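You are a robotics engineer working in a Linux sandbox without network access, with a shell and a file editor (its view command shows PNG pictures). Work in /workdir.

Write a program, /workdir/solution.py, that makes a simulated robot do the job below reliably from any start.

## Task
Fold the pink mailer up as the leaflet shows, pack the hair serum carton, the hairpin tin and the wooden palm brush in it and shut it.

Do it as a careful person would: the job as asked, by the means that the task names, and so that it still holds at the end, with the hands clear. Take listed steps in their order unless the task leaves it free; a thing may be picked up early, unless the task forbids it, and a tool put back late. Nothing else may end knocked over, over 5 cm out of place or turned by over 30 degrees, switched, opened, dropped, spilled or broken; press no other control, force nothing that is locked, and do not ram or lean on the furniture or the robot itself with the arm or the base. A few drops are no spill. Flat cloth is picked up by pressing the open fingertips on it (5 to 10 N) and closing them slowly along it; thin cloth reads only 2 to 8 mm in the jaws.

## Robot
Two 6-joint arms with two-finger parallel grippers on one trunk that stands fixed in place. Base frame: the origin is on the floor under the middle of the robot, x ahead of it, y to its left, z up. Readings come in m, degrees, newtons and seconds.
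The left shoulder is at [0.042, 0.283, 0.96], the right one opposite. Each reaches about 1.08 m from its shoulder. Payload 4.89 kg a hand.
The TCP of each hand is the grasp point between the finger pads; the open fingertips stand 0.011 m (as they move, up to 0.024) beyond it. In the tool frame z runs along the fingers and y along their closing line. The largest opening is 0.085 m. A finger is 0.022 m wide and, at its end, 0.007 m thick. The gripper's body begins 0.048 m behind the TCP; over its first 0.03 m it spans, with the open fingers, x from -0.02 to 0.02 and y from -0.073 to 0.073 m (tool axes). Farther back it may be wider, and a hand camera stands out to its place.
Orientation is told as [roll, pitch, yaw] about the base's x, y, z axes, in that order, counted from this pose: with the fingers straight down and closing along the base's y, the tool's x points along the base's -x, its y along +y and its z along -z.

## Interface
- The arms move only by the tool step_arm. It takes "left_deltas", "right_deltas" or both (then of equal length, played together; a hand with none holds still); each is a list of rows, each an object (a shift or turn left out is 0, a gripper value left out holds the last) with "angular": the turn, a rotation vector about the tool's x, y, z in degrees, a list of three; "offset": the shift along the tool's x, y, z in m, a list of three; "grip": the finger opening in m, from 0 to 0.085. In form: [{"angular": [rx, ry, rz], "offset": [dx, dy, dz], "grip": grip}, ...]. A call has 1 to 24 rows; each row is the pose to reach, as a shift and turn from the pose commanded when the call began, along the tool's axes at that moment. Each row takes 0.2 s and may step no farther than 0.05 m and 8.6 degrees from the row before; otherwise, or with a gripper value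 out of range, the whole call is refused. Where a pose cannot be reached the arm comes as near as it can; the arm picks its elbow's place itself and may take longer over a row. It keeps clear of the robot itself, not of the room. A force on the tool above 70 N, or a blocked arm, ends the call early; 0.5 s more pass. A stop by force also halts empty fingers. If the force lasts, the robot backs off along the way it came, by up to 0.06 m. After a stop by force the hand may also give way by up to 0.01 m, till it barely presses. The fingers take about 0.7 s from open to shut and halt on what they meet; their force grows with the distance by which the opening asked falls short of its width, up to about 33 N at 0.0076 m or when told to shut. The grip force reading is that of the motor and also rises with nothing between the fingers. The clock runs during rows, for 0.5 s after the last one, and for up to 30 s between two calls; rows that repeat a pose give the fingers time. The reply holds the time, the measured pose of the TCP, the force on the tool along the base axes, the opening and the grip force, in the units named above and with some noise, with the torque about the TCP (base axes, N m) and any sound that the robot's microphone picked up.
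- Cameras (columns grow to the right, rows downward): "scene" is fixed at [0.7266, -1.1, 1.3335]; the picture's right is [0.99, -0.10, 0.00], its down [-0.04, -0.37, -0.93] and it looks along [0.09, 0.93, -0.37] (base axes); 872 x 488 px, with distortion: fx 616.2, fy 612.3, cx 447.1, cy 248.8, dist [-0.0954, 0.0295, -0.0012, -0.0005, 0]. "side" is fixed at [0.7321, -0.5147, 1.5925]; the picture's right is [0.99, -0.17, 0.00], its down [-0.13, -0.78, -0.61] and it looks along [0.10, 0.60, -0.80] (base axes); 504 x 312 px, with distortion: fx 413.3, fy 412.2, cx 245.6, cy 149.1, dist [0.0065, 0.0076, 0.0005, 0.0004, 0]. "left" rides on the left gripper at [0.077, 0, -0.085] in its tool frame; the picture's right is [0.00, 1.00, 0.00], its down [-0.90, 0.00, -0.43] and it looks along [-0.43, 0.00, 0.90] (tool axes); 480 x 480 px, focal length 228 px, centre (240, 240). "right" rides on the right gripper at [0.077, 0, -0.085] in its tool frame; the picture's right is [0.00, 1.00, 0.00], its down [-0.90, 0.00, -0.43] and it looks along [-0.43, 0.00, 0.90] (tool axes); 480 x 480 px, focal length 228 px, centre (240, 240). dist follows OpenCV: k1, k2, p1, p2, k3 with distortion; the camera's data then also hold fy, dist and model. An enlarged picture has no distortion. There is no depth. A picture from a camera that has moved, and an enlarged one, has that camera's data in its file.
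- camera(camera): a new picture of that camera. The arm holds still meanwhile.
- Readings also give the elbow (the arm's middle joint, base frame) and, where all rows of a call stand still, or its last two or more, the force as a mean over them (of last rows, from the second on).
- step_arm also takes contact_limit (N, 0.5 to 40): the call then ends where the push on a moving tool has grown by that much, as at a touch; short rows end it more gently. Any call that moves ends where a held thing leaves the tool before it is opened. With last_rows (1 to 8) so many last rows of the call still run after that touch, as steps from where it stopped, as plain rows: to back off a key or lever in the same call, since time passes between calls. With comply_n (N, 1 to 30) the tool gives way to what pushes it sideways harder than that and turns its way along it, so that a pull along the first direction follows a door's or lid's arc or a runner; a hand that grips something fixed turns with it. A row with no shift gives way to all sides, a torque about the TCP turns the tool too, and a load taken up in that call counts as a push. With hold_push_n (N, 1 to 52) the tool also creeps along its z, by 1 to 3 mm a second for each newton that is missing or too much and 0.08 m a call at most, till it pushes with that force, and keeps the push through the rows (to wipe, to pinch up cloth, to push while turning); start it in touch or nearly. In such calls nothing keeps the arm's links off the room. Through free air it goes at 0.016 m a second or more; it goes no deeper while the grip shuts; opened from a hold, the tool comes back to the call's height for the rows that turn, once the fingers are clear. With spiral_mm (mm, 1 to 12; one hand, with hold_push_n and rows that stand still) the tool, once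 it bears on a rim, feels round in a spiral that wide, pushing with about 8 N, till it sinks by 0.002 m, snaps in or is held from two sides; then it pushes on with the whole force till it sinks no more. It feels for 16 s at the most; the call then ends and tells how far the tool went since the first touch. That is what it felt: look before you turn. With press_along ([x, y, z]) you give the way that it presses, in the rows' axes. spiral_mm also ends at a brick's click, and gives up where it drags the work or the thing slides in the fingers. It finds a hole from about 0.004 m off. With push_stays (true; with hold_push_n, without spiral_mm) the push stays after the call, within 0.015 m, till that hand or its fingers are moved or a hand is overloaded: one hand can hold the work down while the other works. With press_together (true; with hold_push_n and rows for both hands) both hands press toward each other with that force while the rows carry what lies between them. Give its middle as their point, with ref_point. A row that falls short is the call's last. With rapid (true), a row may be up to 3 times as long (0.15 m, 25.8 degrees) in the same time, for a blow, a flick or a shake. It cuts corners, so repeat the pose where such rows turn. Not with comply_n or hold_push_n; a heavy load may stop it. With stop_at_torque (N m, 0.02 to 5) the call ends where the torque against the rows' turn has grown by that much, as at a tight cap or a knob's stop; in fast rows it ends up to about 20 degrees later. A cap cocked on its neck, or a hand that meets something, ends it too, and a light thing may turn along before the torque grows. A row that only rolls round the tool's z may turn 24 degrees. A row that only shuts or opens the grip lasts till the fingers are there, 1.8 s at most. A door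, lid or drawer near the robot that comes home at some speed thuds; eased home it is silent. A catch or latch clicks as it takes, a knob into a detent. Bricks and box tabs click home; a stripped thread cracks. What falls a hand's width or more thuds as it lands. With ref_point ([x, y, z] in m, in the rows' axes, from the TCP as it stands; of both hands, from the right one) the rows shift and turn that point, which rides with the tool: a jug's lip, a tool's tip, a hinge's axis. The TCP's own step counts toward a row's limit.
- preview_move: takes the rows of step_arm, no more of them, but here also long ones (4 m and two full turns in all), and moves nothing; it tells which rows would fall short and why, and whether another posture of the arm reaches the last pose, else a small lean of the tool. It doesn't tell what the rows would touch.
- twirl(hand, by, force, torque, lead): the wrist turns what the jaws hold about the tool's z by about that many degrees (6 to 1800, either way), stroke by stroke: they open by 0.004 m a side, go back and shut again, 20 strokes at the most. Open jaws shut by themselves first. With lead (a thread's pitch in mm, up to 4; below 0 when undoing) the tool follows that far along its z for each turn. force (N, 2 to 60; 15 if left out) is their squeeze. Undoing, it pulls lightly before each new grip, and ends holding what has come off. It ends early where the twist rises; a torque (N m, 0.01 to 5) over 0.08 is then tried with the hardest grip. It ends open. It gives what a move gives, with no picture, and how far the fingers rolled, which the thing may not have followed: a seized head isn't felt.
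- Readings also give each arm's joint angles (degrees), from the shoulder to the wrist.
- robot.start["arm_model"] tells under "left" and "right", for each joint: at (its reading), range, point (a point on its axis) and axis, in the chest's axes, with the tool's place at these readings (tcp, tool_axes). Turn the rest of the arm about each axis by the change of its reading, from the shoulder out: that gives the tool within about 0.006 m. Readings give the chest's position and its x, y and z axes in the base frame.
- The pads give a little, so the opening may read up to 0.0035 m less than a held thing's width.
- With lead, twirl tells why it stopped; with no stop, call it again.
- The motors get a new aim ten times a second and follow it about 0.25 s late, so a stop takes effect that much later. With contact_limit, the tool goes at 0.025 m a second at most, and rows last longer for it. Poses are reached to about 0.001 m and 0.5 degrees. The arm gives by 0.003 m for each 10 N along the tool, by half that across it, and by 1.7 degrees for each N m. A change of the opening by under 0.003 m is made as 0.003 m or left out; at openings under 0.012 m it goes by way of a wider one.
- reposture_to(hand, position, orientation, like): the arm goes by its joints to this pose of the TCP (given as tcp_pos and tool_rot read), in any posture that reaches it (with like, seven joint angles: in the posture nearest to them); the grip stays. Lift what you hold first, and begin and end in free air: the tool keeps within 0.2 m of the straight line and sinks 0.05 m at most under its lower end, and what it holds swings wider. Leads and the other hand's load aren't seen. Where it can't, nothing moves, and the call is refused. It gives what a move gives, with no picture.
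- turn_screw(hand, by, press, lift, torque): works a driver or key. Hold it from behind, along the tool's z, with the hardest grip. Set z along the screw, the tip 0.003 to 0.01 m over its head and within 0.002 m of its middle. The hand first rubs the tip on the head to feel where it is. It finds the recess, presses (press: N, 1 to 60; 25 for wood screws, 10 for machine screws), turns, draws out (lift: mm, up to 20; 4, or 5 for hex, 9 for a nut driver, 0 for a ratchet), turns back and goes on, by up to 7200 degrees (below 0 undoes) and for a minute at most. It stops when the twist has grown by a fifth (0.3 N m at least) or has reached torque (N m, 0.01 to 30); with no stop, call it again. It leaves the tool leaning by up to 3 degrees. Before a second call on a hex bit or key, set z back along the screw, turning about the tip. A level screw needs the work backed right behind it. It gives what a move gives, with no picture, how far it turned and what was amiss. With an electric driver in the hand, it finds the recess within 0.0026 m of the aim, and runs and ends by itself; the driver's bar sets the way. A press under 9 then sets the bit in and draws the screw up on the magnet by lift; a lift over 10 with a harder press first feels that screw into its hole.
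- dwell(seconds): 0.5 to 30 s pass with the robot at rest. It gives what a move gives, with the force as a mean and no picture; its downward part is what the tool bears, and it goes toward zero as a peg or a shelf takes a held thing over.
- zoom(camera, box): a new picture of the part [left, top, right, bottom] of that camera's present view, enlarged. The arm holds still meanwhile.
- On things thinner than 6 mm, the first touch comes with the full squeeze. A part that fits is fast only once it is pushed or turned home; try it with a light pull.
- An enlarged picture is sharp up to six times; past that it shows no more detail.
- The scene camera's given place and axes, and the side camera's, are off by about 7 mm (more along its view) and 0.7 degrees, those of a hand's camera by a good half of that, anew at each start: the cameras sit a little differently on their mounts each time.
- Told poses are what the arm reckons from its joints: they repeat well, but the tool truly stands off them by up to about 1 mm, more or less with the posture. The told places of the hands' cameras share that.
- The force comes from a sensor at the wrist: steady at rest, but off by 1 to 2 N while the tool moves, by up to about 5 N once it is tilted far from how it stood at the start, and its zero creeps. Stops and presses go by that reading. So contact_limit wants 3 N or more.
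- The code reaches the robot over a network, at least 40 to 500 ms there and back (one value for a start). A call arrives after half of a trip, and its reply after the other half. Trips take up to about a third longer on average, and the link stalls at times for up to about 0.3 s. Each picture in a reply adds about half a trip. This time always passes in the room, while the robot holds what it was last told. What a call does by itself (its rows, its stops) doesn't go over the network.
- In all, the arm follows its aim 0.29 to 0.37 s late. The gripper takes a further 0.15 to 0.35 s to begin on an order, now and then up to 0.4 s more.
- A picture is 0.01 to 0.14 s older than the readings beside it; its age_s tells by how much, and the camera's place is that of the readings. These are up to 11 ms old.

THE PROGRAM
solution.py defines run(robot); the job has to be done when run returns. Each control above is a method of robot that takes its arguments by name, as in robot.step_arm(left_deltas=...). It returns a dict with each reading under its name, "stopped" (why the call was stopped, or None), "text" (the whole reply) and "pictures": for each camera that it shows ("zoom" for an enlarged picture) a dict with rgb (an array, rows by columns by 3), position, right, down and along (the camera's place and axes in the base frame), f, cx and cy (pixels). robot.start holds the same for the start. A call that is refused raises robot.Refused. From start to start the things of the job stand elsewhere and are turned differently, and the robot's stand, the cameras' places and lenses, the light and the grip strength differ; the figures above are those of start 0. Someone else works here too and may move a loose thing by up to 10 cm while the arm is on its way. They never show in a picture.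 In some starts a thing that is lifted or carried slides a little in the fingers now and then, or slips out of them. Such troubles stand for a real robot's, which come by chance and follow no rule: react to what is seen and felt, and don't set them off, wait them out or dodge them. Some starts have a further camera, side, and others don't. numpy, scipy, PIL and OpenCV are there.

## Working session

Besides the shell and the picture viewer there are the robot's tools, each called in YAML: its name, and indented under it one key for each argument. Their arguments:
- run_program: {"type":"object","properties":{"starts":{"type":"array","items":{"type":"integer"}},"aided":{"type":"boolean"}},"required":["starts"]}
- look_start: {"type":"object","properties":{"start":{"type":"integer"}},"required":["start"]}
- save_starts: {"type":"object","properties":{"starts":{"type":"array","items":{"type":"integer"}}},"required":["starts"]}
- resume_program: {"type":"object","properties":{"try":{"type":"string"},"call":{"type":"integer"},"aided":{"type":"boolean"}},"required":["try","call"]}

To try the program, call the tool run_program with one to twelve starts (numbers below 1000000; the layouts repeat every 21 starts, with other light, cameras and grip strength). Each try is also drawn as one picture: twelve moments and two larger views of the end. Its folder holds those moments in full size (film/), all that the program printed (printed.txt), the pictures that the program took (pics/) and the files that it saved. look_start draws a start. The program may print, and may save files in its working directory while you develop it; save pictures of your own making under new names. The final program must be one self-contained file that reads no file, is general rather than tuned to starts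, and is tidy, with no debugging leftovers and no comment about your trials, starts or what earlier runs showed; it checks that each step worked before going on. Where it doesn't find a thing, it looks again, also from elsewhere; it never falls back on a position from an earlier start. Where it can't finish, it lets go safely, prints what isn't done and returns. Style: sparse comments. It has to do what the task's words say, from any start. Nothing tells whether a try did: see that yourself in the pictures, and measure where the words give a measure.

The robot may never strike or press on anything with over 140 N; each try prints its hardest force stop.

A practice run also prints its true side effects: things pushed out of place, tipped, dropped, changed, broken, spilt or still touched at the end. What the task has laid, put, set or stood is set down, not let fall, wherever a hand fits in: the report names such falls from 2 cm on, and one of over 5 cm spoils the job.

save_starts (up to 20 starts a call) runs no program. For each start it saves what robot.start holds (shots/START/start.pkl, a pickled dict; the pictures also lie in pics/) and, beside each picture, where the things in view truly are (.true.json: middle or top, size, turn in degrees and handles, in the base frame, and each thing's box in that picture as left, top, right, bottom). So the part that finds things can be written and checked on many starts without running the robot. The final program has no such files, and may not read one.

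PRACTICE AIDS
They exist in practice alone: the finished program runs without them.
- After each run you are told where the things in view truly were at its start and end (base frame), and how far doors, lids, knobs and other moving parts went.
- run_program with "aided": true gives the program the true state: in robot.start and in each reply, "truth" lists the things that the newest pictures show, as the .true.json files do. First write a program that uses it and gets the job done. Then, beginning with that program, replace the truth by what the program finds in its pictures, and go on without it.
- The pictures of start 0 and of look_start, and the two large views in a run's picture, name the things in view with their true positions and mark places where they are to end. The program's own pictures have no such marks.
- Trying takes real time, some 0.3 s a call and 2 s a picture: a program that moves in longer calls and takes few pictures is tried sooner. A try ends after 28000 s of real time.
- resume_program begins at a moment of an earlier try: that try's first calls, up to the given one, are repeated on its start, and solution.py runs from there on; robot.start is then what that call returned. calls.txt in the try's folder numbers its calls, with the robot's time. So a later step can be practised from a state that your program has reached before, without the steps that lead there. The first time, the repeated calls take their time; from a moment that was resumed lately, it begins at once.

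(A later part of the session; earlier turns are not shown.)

View /tmp/a.png

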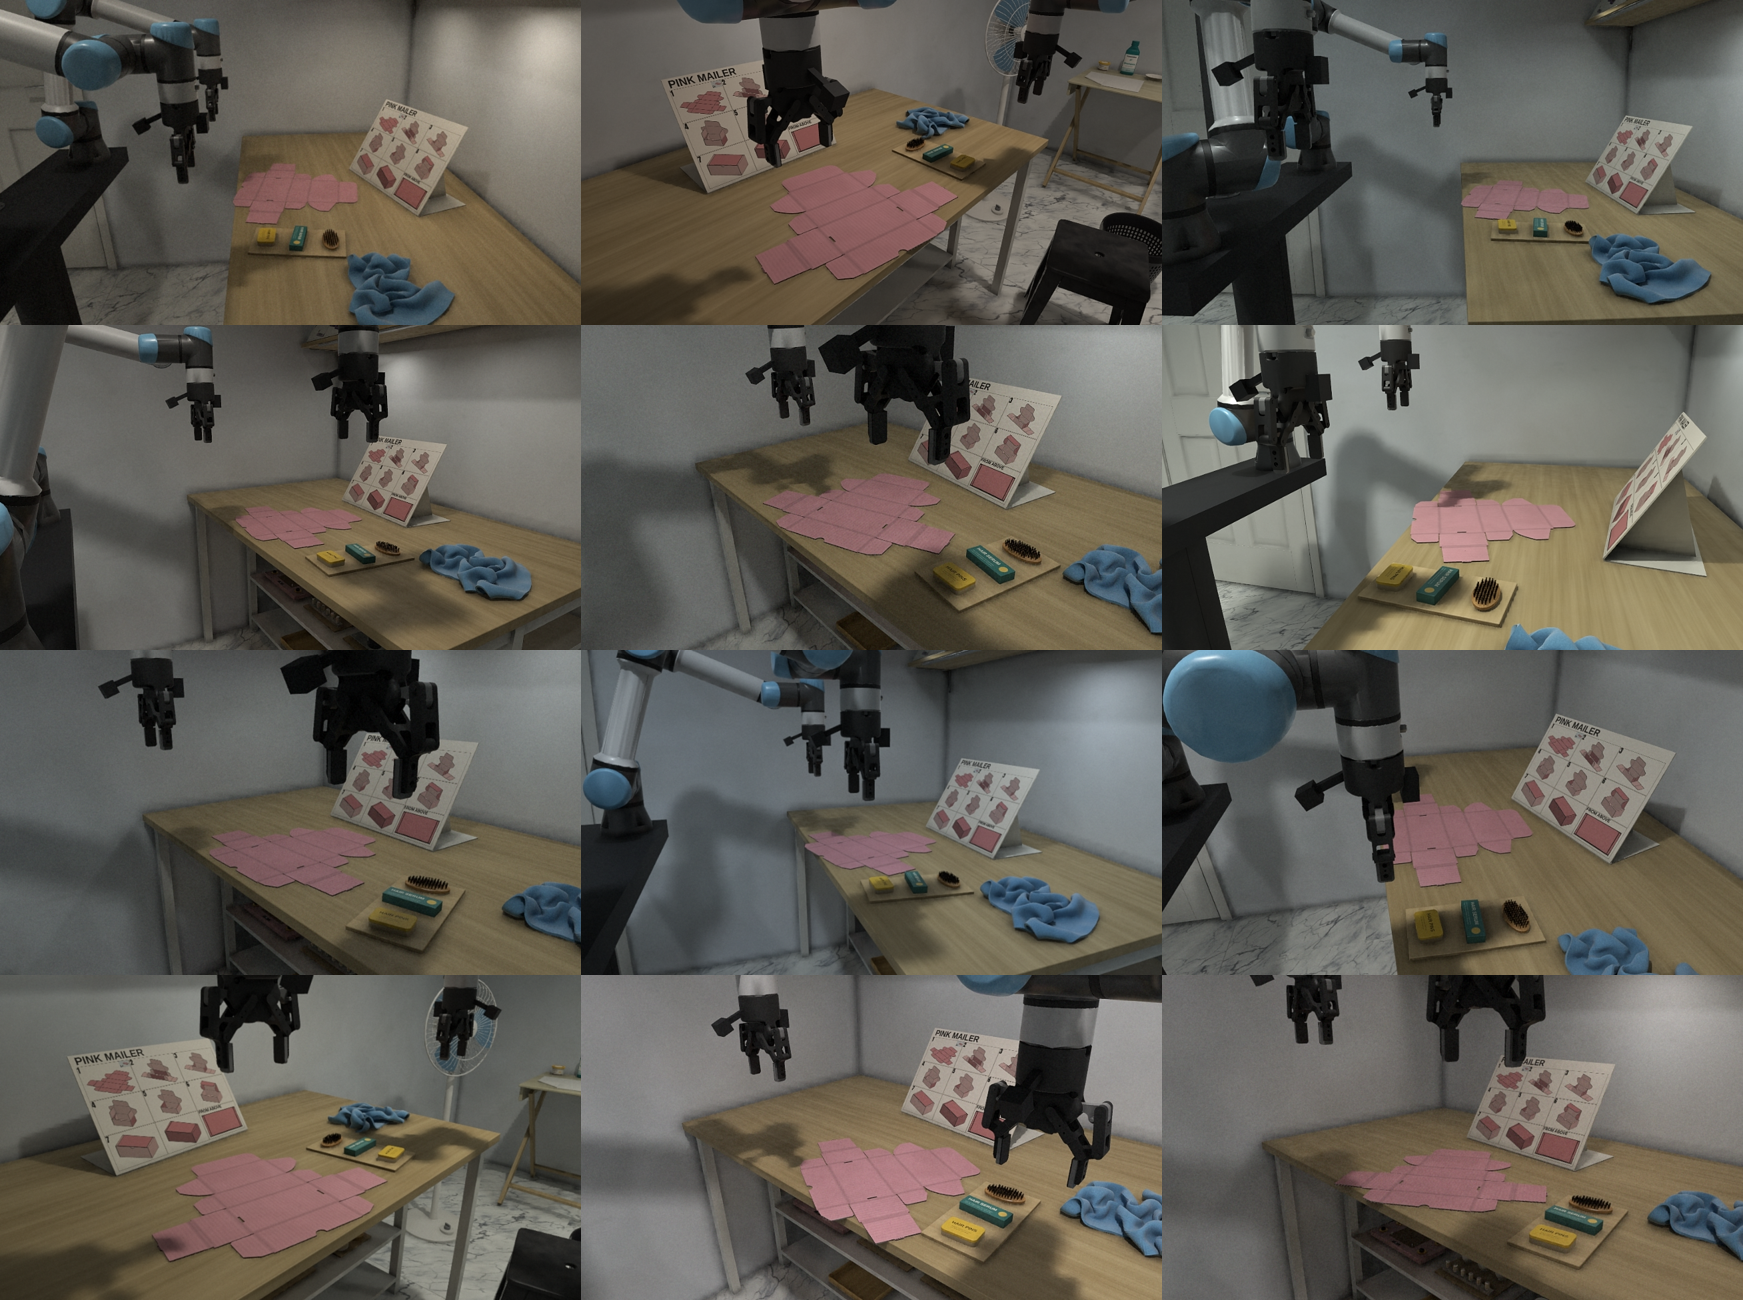

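```bash
cd /workdir; cat > /tmp/sum2.py <<'E'
import json,pickle,glob
import numpy as np
from PIL import Image
for s in [1,4,9,7,17]:
    th={}
    for f in glob.glob(f'shots/{s}/pics/*.true.json'):
        for t in json.load(open(f))['things']: th[t['name']]=t
    m=th['pink mailer']; c=np.array(m['centre']); 
    ax=np.array(th['pink mailer front wall']['axis']); 
    a=np.radians(m['yaw']+90); u=np.array([np.cos(a),np.sin(a),0]); v=np.array([-np.sin(a),np.cos(a),0])
    L=lambda p:np.round([(np.array(p)-c)@u,(np.array(p)-c)@v,p[2]],4)
    print('---',s)
    for n,t in th.items():
        if 'pivot' in t: print(n,'c',L(t['centre']),'piv',L(t['pivot']),'ax',np.round([np.array(t['axis'])@u,np.array(t['axis'])@v],2),t['shut_open'],[L(h) for h in t.get('handles',[])])
        elif 'towel' in n: print(t)
E
python3 /tmp/sum2.py
cat > solution.py <<'E'
import numpy as np
from PIL import Image
def run(robot):
    for box in ([130,70,430,300],[140,120,280,220],[240,100,380,200],[160,180,300,280],[260,170,400,270],[250,230,600,440]):
        r=robot.zoom(camera='scene',box=box)
        print(r['text'])
E
```

```text
--- 1
pink mailer left front ear c [-0.0848  0.1181  0.741 ] piv [-0.0869  0.0954  0.741 ] ax [1. 0.] [90.0, 0.0] [array([-0.0815,  0.1339,  0.741 ])]
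pink mailer left wall top c [-0.0008  0.1715  0.741 ] piv [-0.0011  0.1674  0.741 ] ax [1. 0.] [90.0, 0.0] []
pink mailer left inner wall c [-0.0011  0.208   0.741 ] piv [-3.000e-04  1.746e-01  7.410e-01] ax [1. 0.] [90.0, 0.0] [array([-7.000e-04,  2.344e-01,  7.410e-01])]
pink mailer left outer wall c [-1.00e-04  1.33e-01  7.41e-01] piv [-1.00e-04  9.85e-02  7.41e-01] ax [1. 0.] [90.0, 0.0] []
pink mailer left back ear c [0.0837 0.1183 0.741 ] piv [0.0867 0.0955 0.741 ] ax [1. 0.] [90.0, 0.0] [array([0.0798, 0.1349, 0.741 ])]
pink mailer front wall c [-8.53e-02  2.00e-04  7.41e-01] piv [-0.0518  0.      0.741 ] ax [-0.  1.] [90.0, 0.0] []
pink mailer right inner wall c [ 0.001 -0.207  0.741] piv [ 1.000e-04 -1.736e-01  7.410e-01] ax [-1. -0.] [90.0, 0.0] [array([ 7.000e-04, -2.344e-01,  7.410e-01])]
pink mailer back wall c [0.0861 0.001  0.741 ] piv [0.0516 0.001  0.741 ] ax [ 0. -1.] [90.0, 0.0] []
pink mailer right wall top c [ 6.000e-04 -1.705e-01  7.410e-01] piv [ 0.0011 -0.1674  0.741 ] ax [-1. -0.] [90.0, 0.0] []
pink mailer left lid wing c [0.1689 0.1131 0.741 ] piv [0.1684 0.0876 0.741 ] ax [1. 0.] [90.0, 0.0] [array([0.1784, 0.1401, 0.741 ])]
--- 4
pink mailer left outer wall c [4.000e-04 1.331e-01 7.410e-01] piv [0.     0.0984 0.741 ] ax [ 1.   -0.01] [90.0, 0.0] []
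pink mailer left wall top c [-2.000e-04  1.714e-01  7.410e-01] piv [4.00e-04 1.67e-01 7.41e-01] ax [ 1.   -0.01] [90.0, 0.0] []
pink mailer left front ear c [-0.0842  0.1178  0.741 ] piv [-0.0867  0.0954  0.741 ] ax [ 1.   -0.01] [90.0, 0.0] [array([-0.0806,  0.1346,  0.741 ])]
pink mailer left inner wall c [-2.000e-04  2.084e-01  7.410e-01] piv [-2.000e-04  1.746e-01  7.410e-01] ax [ 1.   -0.01] [90.0, 0.0] [array([4.000e-04, 2.346e-01, 7.410e-01])]
pink mailer left back ear c [0.085  0.1178 0.741 ] piv [0.0866 0.095  0.741 ] ax [ 1.   -0.01] [90.0, 0.0] [array([0.0813, 0.1349, 0.741 ])]
pink mailer front wall c [-8.57e-02 -1.00e-04  7.41e-01] piv [-0.0515  0.0008  0.741 ] ax [0.01 1.  ] [90.0, 0.0] []
pink mailer back wall c [8.57e-02 1.00e-04 7.41e-01] piv [5.09e-02 4.00e-04 7.41e-01] ax [-0.01 -1.  ] [90.0, 0.0] []
pink mailer left lid wing c [0.17   0.1128 0.741 ] piv [0.1685 0.0869 0.741 ] ax [ 1.   -0.01] [90.0, 0.0] [array([0.1791, 0.1393, 0.741 ])]
pink mailer lid c [ 1.701e-01 -4.000e-04  7.410e-01] piv [ 1.205e-01 -2.000e-04  7.410e-01] ax [-0.01 -1.  ] [90.0, 0.0] []
pink mailer right front ear c [-0.0846 -0.1168  0.741 ] piv [-0.0876 -0.0946  0.741 ] ax [-1.    0.01] [90.0, 0.0] [array([-0.081 , -0.1339,  0.741 ])]
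pink mailer right outer wall c [-4.000e-04 -1.331e-01  7.410e-01] piv [-0.     -0.0984  0.741 ] ax [-1.    0.01] [90.0, 0.0] []
--- 9
pink mailer left front ear c [-0.0834  0.1174  0.741 ] piv [-0.0859  0.0947  0.741 ] ax [ 1. -0.] [90.0, 0.0] [array([-0.08  ,  0.1341,  0.741 ])]
pink mailer front wall c [-8.61e-02  5.00e-04  7.41e-01] piv [-5.16e-02 -1.00e-04  7.41e-01] ax [0. 1.] [90.0, 0.0] []
pink mailer left outer wall c [0.0012 0.1328 0.741 ] piv [6.00e-04 9.83e-02 7.41e-01] ax [ 1. -0.] [90.0, 0.0] []
pink mailer left wall top c [0.0014 0.1703 0.741 ] piv [0.0009 0.1672 0.741 ] ax [ 1. -0.] [90.0, 0.0] []
pink mailer left inner wall c [0.0015 0.2078 0.741 ] piv [0.0009 0.1733 0.741 ] ax [ 1. -0.] [90.0, 0.0] [array([0.0014, 0.2341, 0.741 ])]
pink mailer left back ear c [0.0848 0.1167 0.741 ] piv [0.0874 0.0938 0.741 ] ax [ 1. -0.] [90.0, 0.0] [array([0.0811, 0.1333, 0.741 ])]
pink mailer back wall c [ 0.0863 -0.0015  0.741 ] piv [ 0.0518 -0.0009  0.741 ] ax [-0. -1.] [90.0, 0.0] []
pink mailer right inner wall c [-0.0015 -0.2078  0.741 ] piv [-0.0017 -0.1744  0.741 ] ax [-1.  0.] [90.0, 0.0] [array([-0.0012, -0.2351,  0.741 ])]
pink mailer right front ear c [-0.0856 -0.1178  0.741 ] piv [-0.0872 -0.0948  0.741 ] ax [-1.  0.] [90.0, 0.0] [array([-0.082 , -0.1345,  0.741 ])]
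{'name': 'hair towel', 'centre': [0.989, -0.393, 0.758], 'corners': [[1.086, -0.468, 0.746], [1.07, -0.295, 0.757], [0.92, -0.276, 0.759], [0.895, -0.488, 0.756]], 'top_z': 0.791, 'own_corners': [[0.944, -0.27, 0.744], [1.063, -0.308, 0.743], [1.13, -0.418, 0.743], [0.932, -0.479, 0.743]], 'lies_open': 0.34}
--- 7
pink mailer left front ear c [-0.0844  0.1179  0.741 ] piv [-0.0862  0.0956  0.741 ] ax [1. 0.] [90.0, 0.0] [array([-0.0797,  0.1352,  0.741 ])]
pink mailer left wall top c [2.000e-04 1.708e-01 7.410e-01] piv [4.000e-04 1.676e-01 7.410e-01] ax [1. 0.] [90.0, 0.0] []
pink mailer left outer wall c [5.000e-04 1.334e-01 7.410e-01] piv [4.00e-04 9.82e-02 7.41e-01] ax [1. 0.] [90.0, 0.0] []
pink mailer left inner wall c [0.0008 0.2079 0.741 ] piv [0.0012 0.1746 0.741 ] ax [1. 0.] [90.0, 0.0] [array([0.0008, 0.2348, 0.741 ])]
pink mailer left back ear c [0.0854 0.1179 0.741 ] piv [0.0875 0.0946 0.741 ] ax [1. 0.] [90.0, 0.0] [array([0.0816, 0.1345, 0.741 ])]
pink mailer front wall c [-8.59e-02  2.00e-04  7.41e-01] piv [-5.07e-02  1.00e-04  7.41e-01] ax [-0.  1.] [90.0, 0.0] []
pink mailer back wall c [ 8.68e-02 -5.00e-04  7.41e-01] piv [5.19e-02 6.00e-04 7.41e-01] ax [ 0. -1.] [90.0, 0.0] []
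pink mailer left lid wing c [0.171  0.1126 0.741 ] piv [0.1693 0.0871 0.741 ] ax [1. 0.] [90.0, 0.0] [array([0.1801, 0.1391, 0.741 ])]
pink mailer lid c [ 1.708e-01 -2.000e-04  7.410e-01] piv [ 1.21e-01 -3.00e-04  7.41e-01] ax [ 0. -1.] [90.0, 0.0] []
pink mailer right front ear c [-0.0842 -0.1172  0.741 ] piv [-0.0865 -0.0948  0.741 ] ax [-1. -0.] [90.0, 0.0] [array([-0.0804, -0.1338,  0.741 ])]
--- 17
pink mailer left inner wall c [0.001  0.2071 0.741 ] piv [0.0008 0.1735 0.741 ] ax [ 1. -0.] [90.0, 0.0] [array([0.0016, 0.234 , 0.741 ])]
pink mailer left wall top c [6.000e-04 1.703e-01 7.410e-01] piv [0.0013 0.1668 0.741 ] ax [ 1. -0.] [90.0, 0.0] []
pink mailer left outer wall c [0.0011 0.1331 0.741 ] piv [6.00e-04 9.86e-02 7.41e-01] ax [ 1. -0.] [90.0, 0.0] []
pink mailer left front ear c [-0.0835  0.118   0.741 ] piv [-0.0857  0.095   0.741 ] ax [ 1. -0.] [90.0, 0.0] [array([-0.0796,  0.1348,  0.741 ])]
pink mailer left back ear c [0.0855 0.1169 0.741 ] piv [0.0878 0.0942 0.741 ] ax [ 1. -0.] [90.0, 0.0] [array([0.0817, 0.1337, 0.741 ])]
pink mailer left lid wing c [0.1701 0.1114 0.741 ] piv [0.1693 0.0867 0.741 ] ax [ 1. -0.] [90.0, 0.0] [array([0.1801, 0.1376, 0.741 ])]
pink mailer front wall c [-8.56e-02  5.00e-04  7.41e-01] piv [-0.0511 -0.      0.741 ] ax [0. 1.] [90.0, 0.0] []
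pink mailer back wall c [ 0.0865 -0.0009  0.741 ] piv [ 5.20e-02 -3.00e-04  7.41e-01] ax [-0. -1.] [90.0, 0.0] []
pink mailer lid c [ 0.1712 -0.001   0.741 ] piv [ 1.215e-01 -5.000e-04  7.410e-01] ax [-0. -1.] [90.0, 0.0] []
pink mailer right front ear c [-0.0845 -0.1173  0.741 ] piv [-0.0869 -0.0946  0.741 ] ax [-1.  0.] [90.0, 0.0] [array([-0.0808, -0.1341,  0.741 ])]
```

View /workdir/shots/9/pics/000_scene.png

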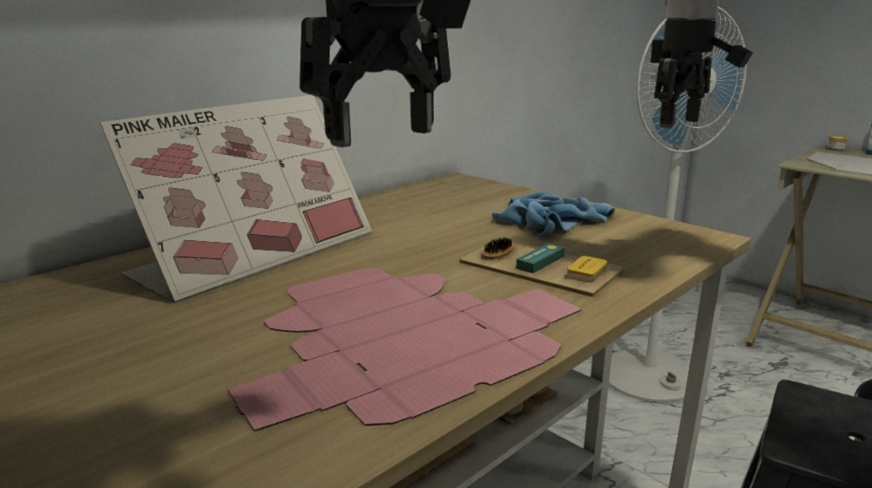

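```bash
cd /workdir; cat > solution.py <<'E'
import numpy as np
from PIL import Image
def run(robot):
    for box in ([90,80,390,310],[115,115,215,190],[190,110,290,180],[255,100,345,165],[135,170,235,245],[215,155,305,230],[280,145,360,210],[155,220,255,300],[230,200,320,275],[290,185,380,255],[210,250,600,440]):
        r=robot.zoom(camera='scene',box=box)
    print(r['text'])
E
```

```text
(no output)
```

run_program:
  starts: [9]

```text
start 9: the program ran to its end; ended at 8 s after 11 calls; force stops 0; side effects: none; picture: runs/003_start9/film.png
truly, at the start (base frame, m): pink mailer middle [0.776, 0.173, 0.741], turned -99.0 degrees; hair serum carton middle [0.838, -0.153, 0.757], turned -85.0 degrees; pink mailer inside top [0.78, 0.172, 0.743], turned -99.0 degrees; hairpin tin middle [0.754, -0.167, 0.756], turned -78.0 degrees; wooden palm brush middle [0.922, -0.14, 0.757], turned -75.0 degrees; pink mailer left front ear middle [0.712, 0.302, 0.741], turned to -0.0 degrees (shut 90.0, open 0.0); pink mailer front wall middle [0.691, 0.187, 0.741], turned to 0.0 degrees (shut 90.0, open 0.0); pink mailer left outer wall middle [0.798, 0.304, 0.741], turned to -0.0 degrees (shut 90.0, open 0.0); goods board middle [0.838, -0.153, 0.744], turned -81.0 degrees; pink mailer left wall top middle [0.804, 0.341, 0.741], turned to -0.0 degrees (shut 90.0, open 0.0); pink mailer left inner wall middle [0.81, 0.378, 0.741], turned to -0.0 degrees (shut 90.0, open 0.0); pink mailer left back ear middle [0.878, 0.275, 0.741], turned to 0.0 degrees (shut 90.0, open 0.0); pink mailer back wall middle [0.861, 0.158, 0.741], turned to -0.0 degrees (shut 90.0, open 0.0); pink mailer right inner wall middle [0.742, -0.032, 0.741], turned to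 -0.0 degrees (shut 90.0, open 0.0); pink mailer right front ear middle [0.673, 0.07, 0.741], turned to -0.0 degrees (shut 90.0, open 0.0); hair towel middle [0.989, -0.393, 0.758], its own corners [[0.944, -0.27, 0.744], [1.063, -0.308, 0.743], [1.13, -0.418, 0.743], [0.932, -0.479, 0.743]], 34% lying open
truly, at the end (base frame, m): pink mailer middle [0.776, 0.173, 0.741], turned -99.0 degrees; hair serum carton middle [0.838, -0.153, 0.757], turned -85.0 degrees; pink mailer inside top [0.78, 0.172, 0.743], turned -99.0 degrees; hairpin tin middle [0.754, -0.167, 0.756], turned -78.0 degrees; wooden palm brush middle [0.922, -0.14, 0.757], turned -75.0 degrees; pink mailer left front ear middle [0.712, 0.302, 0.741], turned to -0.0 degrees (shut 90.0, open 0.0); pink mailer front wall middle [0.691, 0.187, 0.741], turned to 0.0 degrees (shut 90.0, open 0.0); pink mailer left outer wall middle [0.798, 0.304, 0.741], turned to -0.0 degrees (shut 90.0, open 0.0); goods board middle [0.838, -0.153, 0.744], turned -81.0 degrees; pink mailer left wall top middle [0.804, 0.341, 0.741], turned to -0.0 degrees (shut 90.0, open 0.0); pink mailer left inner wall middle [0.81, 0.378, 0.741], turned to -0.0 degrees (shut 90.0, open 0.0); pink mailer left back ear middle [0.878, 0.275, 0.741], turned to 0.0 degrees (shut 90.0, open 0.0); pink mailer back wall middle [0.861, 0.158, 0.741], turned to -0.0 degrees (shut 90.0, open 0.0); pink mailer right inner wall middle [0.742, -0.032, 0.741], turned to -0.0 degrees (shut 90.0, open 0.0); pink mailer right front ear middle [0.673, 0.07, 0.741], turned to -0.0 degrees (shut 90.0, open 0.0); hair towel middle [0.989, -0.393, 0.758], its own corners [[0.944, -0.27, 0.744], [1.063, -0.308, 0.743], [1.13, -0.418, 0.743], [0.932,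 -0.479, 0.743]], 34% lying open
truly, parts that move: pink mailer left front ear turns from 90 (shut) to 0 (open) degrees: -0 at the start, -0 to -0 on the way, -0 at the end; pink mailer front wall turns from 90 (shut) to 0 (open) degrees: 0 at the start, 0 to 0 on the way, 0 at the end; pink mailer left outer wall turns from 90 (shut) to 0 (open) degrees: -0 at the start, -0 to -0 on the way, -0 at the end; pink mailer left wall top turns from 90 (shut) to 0 (open) degrees: -0 at the start, -0 to -0 on the way, -0 at the end; pink mailer left inner wall turns from 90 (shut) to 0 (open) degrees: -0 at the start, -0 to -0 on the way, -0 at the end; pink mailer left back ear turns from 90 (shut) to 0 (open) degrees: 0 at the start, 0 to 0 on the way, 0 at the end; pink mailer back wall turns from 90 (shut) to 0 (open) degrees: -0 at the start, -0 to -0 on the way, -0 at the end; pink mailer right inner wall turns from 90 (shut) to 0 (open) degrees: -0 at the start, -0 to -0 on the way, -0 at the end
2.19 times; it has an f, cx and cy of its own
```

```bash
cd /workdir; ls runs/003_start9 runs/003_start9/pics; python3 -c "
from PIL import Image
import glob,numpy as np
fs=sorted(glob.glob('runs/003_start9/pics/*zoom*.png'))
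print([Image.open(f).size for f in fs])
ims=[np.array(Image.open(f).convert('RGB').resize((560,440))) for f in fs[1:10]]
Image.fromarray(np.vstack([np.hstack(ims[i*3:i*3+3]) for i in range(3)])).save('/tmp/a.png')
"
```

```text
runs/003_start9:
calls.txt
film
film.png
pics
printed.txt
solution.py

runs/003_start9/pics:
000_left.json
000_left.png
000_right.json
000_right.png
000_scene.json
000_scene.png
000_side.json
000_side.png
001_zoom.json
001_zoom.png
002_zoom.json
002_zoom.png
003_zoom.json
003_zoom.png
004_zoom.json
004_zoom.png
005_zoom.json
005_zoom.png
006_zoom.json
006_zoom.png
007_zoom.json
007_zoom.png
008_zoom.json
008_zoom.png
010_zoom.json
010_zoom.png
011_zoom.json
011_zoom.png
012_zoom.json
012_zoom.png
[(872, 487), (872, 487), (872, 487), (872, 487), (872, 487), (872, 487), (872, 487), (872, 487), (872, 487), (872, 487), (872, 487)]
```

View /tmp/a.png

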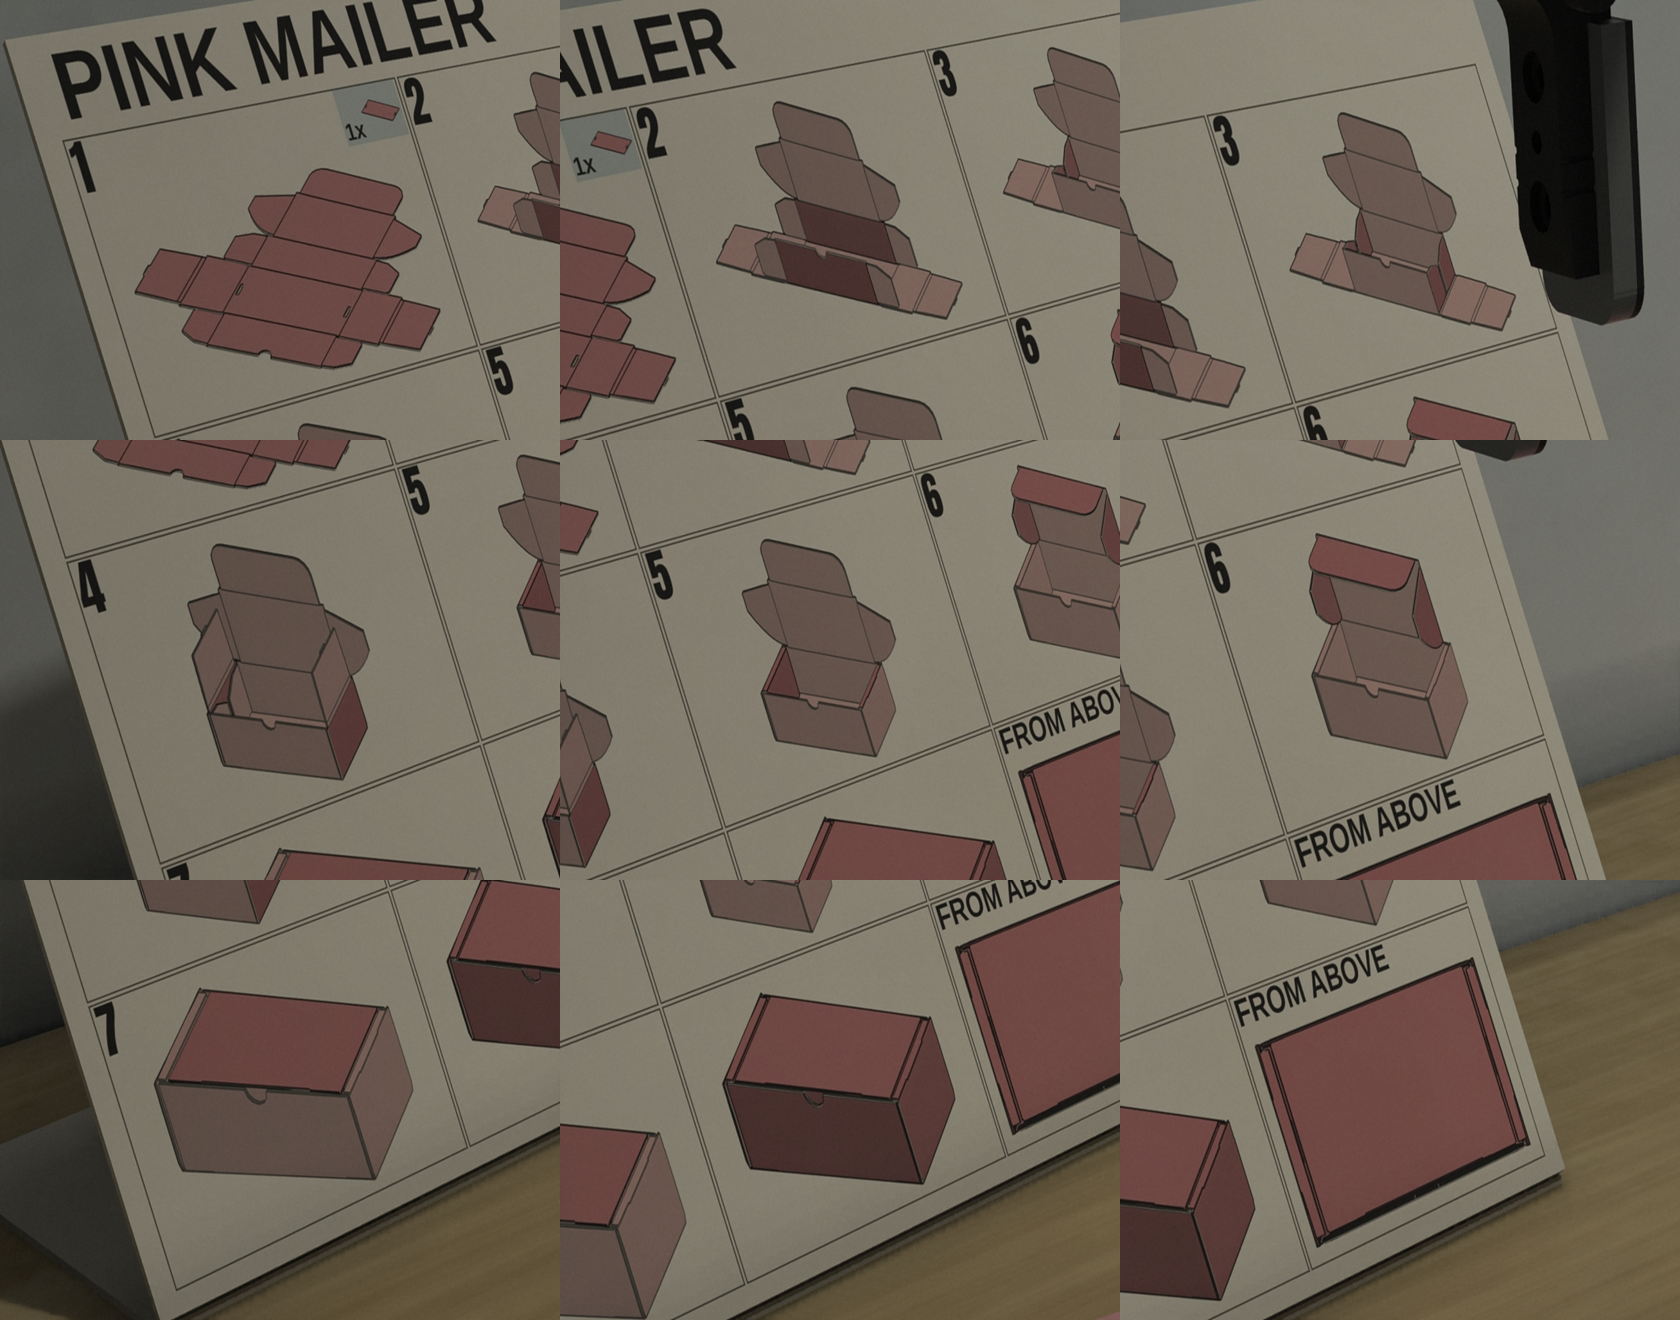

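```bash
cd /workdir; pip list 2>/dev/null | head -50; mkdir -p dev; cat > dev/lib.py <<'E'
import numpy as np, cv2, pickle
from scipy.spatial.transform import Rotation as Rot, Slerp

DOWN = np.diag([-1.0, 1.0, -1.0])
def unit(v):
    v = np.asarray(v, float); return v / np.linalg.norm(v)
def rot(axis, deg):
    return Rot.from_rotvec(unit(axis) * np.radians(deg)).as_matrix()
X, Y, Z = np.eye(3)
def read_pose(r, h):
    return np.array(r[h + '_tcp_pos'], float), Rot.from_euler('xyz', r[h + '_tool_rot'], degrees=True).as_matrix() @ DOWN
def rpy(R):
    return Rot.from_matrix(R @ DOWN.T).as_euler('xyz', degrees=True)
def angle(A, B):
    return np.degrees(Rot.from_matrix(A.T @ B).magnitude())

class Bot:
    def __init__(s, robot):
        s.robot = robot; s.r = robot.start
        s.cmd = {h: read_pose(s.r, h) for h in ('left', 'right')}
        s.grip = {h: min(0.085, s.r[h + '_grip_width']) for h in ('left', 'right')}
        s.n = 0
    def pose(s, h): return read_pose(s.r, h)
    def force(s, h): return np.array(s.r[h + '_ft_force'])
    def sync(s, h): s.cmd[h] = s.pose(h)
    def move(s, step=0.04, turn=8.0, hold=0, tag='', **kw):
        paths = {h: kw.pop(h) for h in ('left', 'right') if h in kw}
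        paths = {h: (p if isinstance(p, list) else [p]) for h, p in paths.items()}
        n = max(len(p) for p in paths.values())
        rows = {h: [] for h in paths}
        cur = {h: s.cmd[h] for h in paths}
        for i in range(n):
            k = 1; tg = {}
            for h, p in paths.items():
                w = p[min(i, len(p) - 1)]; tg[h] = w
                k = max(k, int(np.ceil(np.linalg.norm(w[0] - cur[h][0]) / step - 1e-6)), int(np.ceil(angle(cur[h][1], w[1]) / turn - 1e-6)))
            for h in paths:
                w = tg[h]; dv = Rot.from_matrix(cur[h][1].T @ w[1]).as_rotvec()
                for j in range(1, k + 1):
                    rows[h].append((cur[h][0] + (w[0] - cur[h][0]) * j / k, cur[h][1] @ Rot.from_rotvec(dv * j / k).as_matrix(), w[2] if len(w) > 2 else None))
                cur[h] = (np.array(w[0], float), w[1])
        for h in rows: rows[h] += [rows[h][-1]] * hold
        N = len(next(iter(rows.values())))
        for a in range(0, N, 24):
            args = {}
            for h in rows:
                p0, R0 = s.cmd[h]; out = []
                for p, R, g in rows[h][a:a + 24]:
                    d = {'offset': (R0.T @ (p - p0)).tolist(), 'angular': Rot.from_matrix(R0.T @ R).as_rotvec(degrees=True).tolist()}
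                    if g is not None: d['grip'] = float(g); s.grip[h] = g
                    out.append(d)
                args[h + '_deltas'] = out
            s.r = s.robot.step_arm(**args, **kw); s.n += 1
            for h in rows: s.cmd[h] = rows[h][a:a + 24][-1][:2]
            s.log(tag, rows.keys())
            if s.r['stopped']:
                for h in rows: s.sync(h)
                return s.r
        return s.r
    def log(s, tag, hands=('left', 'right')):
        t = f"[{s.n}] {tag} t={s.r['time_s']:.1f}"
        for h in hands:
            p, R = s.pose(h)
            t += f" | {h[0]} p={np.round(p,4)} e={np.round((p-s.cmd[h][0])*1000,1)} {angle(R,s.cmd[h][1]):.1f}d F={s.force(h)} g={s.r[h+'_grip_width']}"
        extra = [l for l in s.r['text'].split('\n') if not l.startswith(('left_', 'right_', 'time_s', 'chest'))]
        print(t, s.r['stopped'] or '', ' ; '.join(extra))
E
cat > dev/mk.sh <<'E'
#!/bin/bash
cat /workdir/dev/lib.py "$@" > /workdir/solution.py
E
chmod +x dev/mk.sh
cat > dev/e1.py <<'E'

def run(robot):
    b = Bot(robot)
    T = {t['name']: t for t in robot.start['truth']} if isinstance(robot.start['truth'], list) else robot.start['truth']
    print(type(robot.start['truth']))
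    m = T['pink mailer']; print(m)
    c = np.array(m['centre']); M = rot(Z, m['yaw'] + 90)
    R = M @ rot(Y, 25.5) @ DOWN
    cam = c + M @ [0.08, 0, 0.36]
    p = cam - R @ [0.077, 0, -0.085]
    b.move(left=(p, R), hold=2)
    print(b.r['text']); print(b.r.get('pictures', {}).keys()); print(b.r.keys())
    r = robot.camera(camera='left'); print(r['text'])
    for box in ([60,80,420,440],[80,150,240,310],[240,150,400,310],[160,240,320,400]):
        r = robot.zoom(camera='left', box=box)
    r = robot.camera(camera='scene')
    print(r['truth'])
E
dev/mk.sh dev/e1.py
```

```text
(no output)
```

run_program:
  starts: [9]
  aided: true

```text
start 9: the program ran to its end; ended at 7 s after 7 calls; force stops 0; side effects: none; picture: runs/004_start9/film.png
truly, at the start (base frame, m): pink mailer middle [0.776, 0.173, 0.741], turned -99.0 degrees; hair serum carton middle [0.838, -0.153, 0.757], turned -85.0 degrees; pink mailer inside top [0.78, 0.172, 0.743], turned -99.0 degrees; hairpin tin middle [0.754, -0.167, 0.756], turned -78.0 degrees; wooden palm brush middle [0.922, -0.14, 0.757], turned -75.0 degrees; pink mailer left front ear middle [0.712, 0.302, 0.741], turned to -0.0 degrees (shut 90.0, open 0.0); pink mailer front wall middle [0.691, 0.187, 0.741], turned to 0.0 degrees (shut 90.0, open 0.0); pink mailer left outer wall middle [0.798, 0.304, 0.741], turned to -0.0 degrees (shut 90.0, open 0.0); goods board middle [0.838, -0.153, 0.744], turned -81.0 degrees; pink mailer left wall top middle [0.804, 0.341, 0.741], turned to -0.0 degrees (shut 90.0, open 0.0); pink mailer left inner wall middle [0.81, 0.378, 0.741], turned to -0.0 degrees (shut 90.0, open 0.0); pink mailer left back ear middle [0.878, 0.275, 0.741], turned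 to 0.0 degrees (shut 90.0, open 0.0); pink mailer back wall middle [0.861, 0.158, 0.741], turned to -0.0 degrees (shut 90.0, open 0.0); pink mailer right inner wall middle [0.742, -0.032, 0.741], turned to -0.0 degrees (shut 90.0, open 0.0); pink mailer right front ear middle [0.673, 0.07, 0.741], turned to -0.0 degrees (shut 90.0, open 0.0); hair towel middle [0.989, -0.393, 0.758], its own corners [[0.944, -0.27, 0.744], [1.063, -0.308, 0.743], [1.13, -0.418, 0.743], [0.932, -0.479, 0.743]], 34% lying open
truly, at the end (base frame, m): pink mailer middle [0.776, 0.173, 0.741], turned -99.0 degrees; hair serum carton middle [0.838, -0.153, 0.757], turned -85.0 degrees; pink mailer inside top [0.78, 0.172, 0.743], turned -99.0 degrees; hairpin tin middle [0.754, -0.167, 0.756], turned -78.0 degrees; wooden palm brush middle [0.922, -0.14, 0.757], turned -75.0 degrees; pink mailer back wall middle [0.861, 0.158, 0.741], turned to -0.0 degrees (shut 90.0, open 0.0); pink mailer left back ear middle [0.878, 0.275, 0.741], turned to 0.0 degrees (shut 90.0, open 0.0); pink mailer left outer wall middle [0.798, 0.304, 0.741], turned to -0.0 degrees (shut 90.0, open 0.0); pink mailer front wall middle [0.691, 0.187, 0.741], turned to 0.0 degrees (shut 90.0, open 0.0); pink mailer lid middle [0.944, 0.145, 0.741], turned to -0.0 degrees (shut 90.0, open 0.0); pink mailer left wall top middle [0.804, 0.341, 0.741], turned to -0.0 degrees (shut 90.0, open 0.0); pink mailer left front ear middle [0.712, 0.302, 0.741], turned to -0.0 degrees (shut 90.0, open 0.0); pink mailer left lid wing middle [0.962, 0.256, 0.741], turned to 0.0 degrees (shut 90.0, open 0.0); pink mailer right back ear middle [0.84, 0.043, 0.741], turned to 0.0 degrees (shut 90.0, open 0.0); pink mailer right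 outer wall middle [0.754, 0.041, 0.741], turned to -0.0 degrees (shut 90.0, open 0.0); pink mailer left inner wall middle [0.81, 0.378, 0.741], turned to -0.0 degrees (shut 90.0, open 0.0)
truly, parts that move: pink mailer left front ear turns from 90 (shut) to 0 (open) degrees: -0 at the start, -0 to -0 on the way, -0 at the end; pink mailer front wall turns from 90 (shut) to 0 (open) degrees: 0 at the start, 0 to 0 on the way, 0 at the end; pink mailer left outer wall turns from 90 (shut) to 0 (open) degrees: -0 at the start, -0 to -0 on the way, -0 at the end; pink mailer left wall top turns from 90 (shut) to 0 (open) degrees: -0 at the start, -0 to -0 on the way, -0 at the end; pink mailer left inner wall turns from 90 (shut) to 0 (open) degrees: -0 at the start, -0 to -0 on the way, -0 at the end; pink mailer left back ear turns from 90 (shut) to 0 (open) degrees: 0 at the start, 0 to 0 on the way, 0 at the end; pink mailer back wall turns from 90 (shut) to 0 (open) degrees: -0 at the start, -0 to -0 on the way, -0 at the end; pink mailer right inner wall turns from 90 (shut) to 0 (open) degrees: -0 at the start, -0 to -0 on the way, -0 at the end
754, -0.167, 0.756], 'size': [0.071, 0.046, 0.016], 'yaw': -78.0, 'tilt': 0, 'foot_top_z': [0.748, 0.764]}, {'name': 'wooden palm brush', 'centre': [0.922, -0.14, 0.757], 'size': [0.087, 0.046, 0.018], 'yaw': -75.0, 'tilt': 0, 'foot_top_z': [0.748, 0.766]}, {'name': 'pink mailer back wall', 'centre': [0.861, 0.158, 0.741], 'moves': 'turns', 'axis': [-0.16, -0.99, 0.0], 'pivot': [0.827, 0.164, 0.741], 'now': -0.0, 'shut_open': [90.0, 0.0]}, {'name': 'pink mailer left back ear', 'centre': [0.878, 0.275, 0.741], 'handles': [[0.877, 0.292, 0.741]], 'moves': 'turns', 'axis': [0.99, -0.16, 0.0], 'pivot': [0.877, 0.252, 0.741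], 'now': 0.0, 'shut_open': [90.0, 0.0]}, {'name': 'pink mailer left outer wall', 'centre': [0.798, 0.304, 0.741], 'moves': 'turns', 'axis': [0.99, -0.16, 0.0], 'pivot': [0.792, 0.27, 0.741], 'now': -0.0, 'shut_open': [90.0, 0.0]}, {'name': 'pink mailer front wall', 'centre': [0.691, 0.187, 0.741], 'moves': 'turns', 'axis': [0.16, 0.99, 0.0], 'pivot': [0.725, 0.181, 0.741], 'now': 0.0, 'shut_open': [90.0, 0.0]}, {'name': 'pink mailer lid', 'centre': [0.944, 0.145, 0.741], 'moves': 'turns', 'axis': [-0.16, -0.99, 0.0], 'pivot': [0.895, 0.153, 0.741], 'now': -0.0, 'shut_open': [90.0, 0.0]}, {'name': 'pink mailer left wall top', 'centre': [0.804, 0.341, 0.741], 'moves': 'turns', 'axis': [0.99, -0.16, 0.0], 'pivot': [0.803, 0.338, 0.741], 'now': -0.0, 'shut_open': [90.0, 0.0]}, {'name': 'pink mailer left front ear', 'centre': [0.712, 0.302, 0.741], 'handles': [[0.718, 0.318, 0.741]], 'moves': 'turns', 'axis': [0.99, -0.16, 0.0], 'pivot': [0.706, 0.28, 0.741], 'now': -0.0, 'shut_open': [90.0, 0.0]}, {'name': 'pink mailer left lid wing', 'centre': [0.962, 0.256, 0.741], 'handles': [[0.975, 0.28, 0.741]], 'moves': 'turns', 'axis': [0.99, -0.16, 0.0], 'pivot': [0.957, 0.231, 0.741], 'now': 0.0, 'shut_open': [90.0, 0.0]}, {'name': 'pink mailer right back ear', 'centre': [0.84, 0.043, 0.741], 'handles': [[0.834, 0.027, 0.741]], 'moves': 'turns', 'axis': [-0.99, 0.16, 0.0], 'pivot': [0.846, 0.065, 0.741], 'now': 0.0, 'shut_open': [90.0, 0.0]}, {'name': 'pink mailer right outer wall', 'centre': [0.754, 0.041, 0.741], 'moves': 'turns', 'axis': [-0.99, 0.16, 0.0], 'pivot': [0.76, 0.076, 0.741], 'now': -0.0, 'shut_open': [90.0, 0.0]}, {'name': 'pink mailer left inner wall', 'centre': [0.81, 0.378, 0.741], 'handles': [[0.814, 0.404, 0.741]], 'moves': 'turns', 'axis': [0.99, -0.16, 0.0],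 'pivot': [0.804, 0.344, 0.741], 'now': -0.0, 'shut_open': [90.0, 0.0]}]
```

```bash
cd /workdir; head -c 2500 runs/004_start9/printed.txt; ls runs/004_start9/pics; cat runs/004_start9/calls.txt; cat runs/004_start9/pics/*zoom.json
```

```text
<class 'list'>
{'name': 'pink mailer', 'centre': [0.776, 0.173, 0.741], 'size': [0.196, 0.103, 0.003], 'yaw': -99.0, 'tilt': 0, 'foot_top_z': [0.74, 0.743]}
[1]  t=2.3 | l p=[0.821  0.2018 1.0094] e=[-66.5  46.5  18.3] 9.0d F=[-1.6 -0.6 -0.1] g=0.0851  left hand out of reach, approached as far as the arm can: row 5 (row 5: joint 3 at its end (1 is at the shoulder); short by 0.011 m and 1.0 degrees) ; left joints allow a turn about the tool's z of: [170.0, -170.0]
time_s: 2.3
left_tcp_pos: [0.821, 0.2018, 1.0094]
left_tool_rot: [0.3, 17.0, -5.8]
left_ft_force: [-1.6, -0.6, -0.1]
left_ft_torque: [0.07, -0.2, -0.06]
left_grip_width: 0.0851
left_gripper_force: 0.0
left_joint angles: [6.3, 66.4, 0.0, 2.7, 52.1, 90.2, 0.5]
left_elbow: [0.4459, 0.3699, 1.13]
left hand out of reach, approached as far as the arm can: row 5 (row 5: joint 3 at its end (1 is at the shoulder); short by 0.011 m and 1.0 degrees)
right_tcp_pos: [0.6909, -0.312, 0.9941]
right_tool_rot: [0.0, 0.0, -0.1]
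right_ft_force: [-0.6, -0.3, 0.8]
right_ft_torque: [0.04, -0.08, 0.01]
right_grip_width: 0.0851
right_gripper_force: 0.0
right_joint angles: [-2.3, 21.1, 0.0, 86.8, 107.9, 90.0, -2.2]
right_elbow: [0.2131, -0.419, 1.3558]
left joints allow a turn about the tool's z of: [170.0, -170.0]
chest position: [-0.0001, -0.0002, 0.96]
chest axes: [[1.0, -0.0001, 0.0001], [0.0001, 1.0, 0.0001], [-0.0001, -0.0001, 1.0]]
dict_keys([])
dict_keys(['stopped', 'text', 'time_s', 'left_tcp_pos', 'left_tool_rot', 'left_ft_force', 'left_ft_torque', 'left_grip_width', 'left_gripper_force', 'left_joint angles', 'left_elbow', 'left hand out of reach, approached as far as the arm can', 'right_tcp_pos', 'right_tool_rot', 'right_ft_force', 'right_ft_torque', 'right_grip_width', 'right_gripper_force', 'right_joint angles', 'right_elbow', "left joints allow a turn about the tool's z of", 'chest position', 'chest axes', 'truth', 'pictures'])
taken
[{'name': 'pink mailer', 'centre': [0.776, 0.173, 0.741], 'size': [0.196, 0.103, 0.003], 'yaw': -99.0, 'tilt': 0, 'foot_top_z': [0.74, 0.743]}, {'name': 'hair serum carton', 'centre': [0.838, -0.153, 0.757], 'size': [0.1, 0.034, 0.018], 'yaw': -85.0, 'tilt': 0, 'foot_top_z': [0.748, 0.766]}, {'name': 'pink mailer inside', 'top': [0.78, 0.172, 0.743], 'size': [0.152, 0.076], 'yaw': -99.0}, {'name': 'hairpin tin', 'centre': [0.754, -0.167, 0.756], 'size': [0.071, 0.046, 0.016], 'yaw': -78.0, 'tilt': 0, 'foot_top_z': [0.748, 0.764]}, {'name': 'wooden palm brush', 'centre': [0.922,000_left.json
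000_left.png
000_right.json
000_right.png
000_scene.json
000_scene.png
000_side.json
000_side.png
002_left.json
002_left.png
003_zoom.json
003_zoom.png
004_zoom.json
004_zoom.png
005_zoom.json
005_zoom.png
006_zoom.json
006_zoom.png
008_scene.json
008_scene.png
1 2.3 s step_arm
2 2.7 s camera
3 3.4 s zoom
4 4.1 s zoom
5 4.8 s zoom
6 5.5 s zoom
7 6.2 s camera
{"position": [0.7723, 0.2061, 1.1126], "right": [0.1015, 0.9948, 0.0058], "down": [0.9841, -0.1013, 0.1462], "along": [0.1461, -0.0091, -0.9892], "f": 303.4, "cx": 240.0, "cy": 213.3, "age_s": 0.048}{"position": [0.7723, 0.2061, 1.1126], "right": [0.1015, 0.9948, 0.0058], "down": [0.984, -0.1013, 0.1463], "along": [0.1461, -0.0091, -0.9892], "f": 682.6, "cx": 480.0, "cy": 270.0, "age_s": 0.043}{"position": [0.7723, 0.2061, 1.1126], "right": [0.1015, 0.9948, 0.0058], "down": [0.9841, -0.1013, 0.1462], "along": [0.1461, -0.0091, -0.9892], "f": 682.6, "cx": 0.0, "cy": 270.0, "age_s": 0.022}{"position": [0.7723, 0.2061, 1.1126], "right": [0.1015, 0.9948, 0.0058], "down": [0.9841, -0.1013, 0.1462], "along": [0.1461, -0.0091, -0.9892], "f": 682.6, "cx": 240.0, "cy": 0.0, "age_s": 0.025}
```

```bash
cd /workdir; cat > dev/rect.py <<'E'
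import sys,json,numpy as np,cv2
from PIL import Image
def load(f):
    d=json.load(open(f.replace('.png','.json'))); d['rgb']=np.array(Image.open(f).convert('RGB')); return d
def project(c,P):
    Q=(P-np.array(c['position']))@np.array([c['right'],c['down'],c['along']]).T
    x,y=Q[...,0]/Q[...,2],Q[...,1]/Q[...,2]
    if c.get('dist'):
        k1,k2,p1,p2,k3=c['dist']; r2=x*x+y*y; g=1+k1*r2+k2*r2**2+k3*r2**3
        x,y=x*g+2*p1*x*y+p2*(r2+2*x*x),y*g+p1*(r2+2*y*y)+2*p2*x*y
    return np.stack([c['cx']+c['f']*x,c['cy']+c.get('fy',c['f'])*y],-1)
def ortho(c,cen,yaw,u0,u1,v0,v1,res,z):
    a=np.radians(yaw); U=np.array([np.cos(a),np.sin(a),0]); V=np.array([-np.sin(a),np.cos(a),0])
    us=np.arange(u1,u0,-res); vs=np.arange(v1,v0,-res)
    P=np.array([cen[0],cen[1],z])+us[:,None,None]*U+vs[None,:,None]*V
    q=project(c,P).astype(np.float32)-0.5
    return cv2.remap(c['rgb'],q[...,0],q[...,1],cv2.INTER_CUBIC)
E
python3 - <<'E'
import sys; sys.path.insert(0,'/workdir/dev')
from rect import *
d='/workdir/runs/004_start9/pics/'
im=ortho(load(d+'002_left.png'),[0.776,0.173],-9,-0.18,0.32,-0.28,0.28,0.0005,0.743)
for f in ['003','004','005','006']:
    i2=ortho(load(d+f+'_zoom.png'),[0.776,0.173],-9,-0.18,0.32,-0.28,0.28,0.0005,0.743)
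    m=cv2.erode((i2.sum(2)>0).astype(np.uint8),np.ones((9,9)))>0
    im[m]=i2[m]
im=np.clip(im*1.6,0,255).astype(np.uint8)
for k in range(-15,33,5):
    y=int((0.32-k/100)/0.0005); cv2.line(im,(0,y),(15,y),(255,255,0),1); cv2.putText(im,str(k),(18,y+4),0,0.4,(255,255,0))
for k in range(-25,28,5):
    x=int((0.28-k/100)/0.0005); cv2.line(im,(x,0),(x,15),(255,255,0),1); cv2.putText(im,str(k),(x-5,28),0,0.4,(255,255,0))
Image.fromarray(im).save('/tmp/a.png')
E
```

```text
(no output)
```

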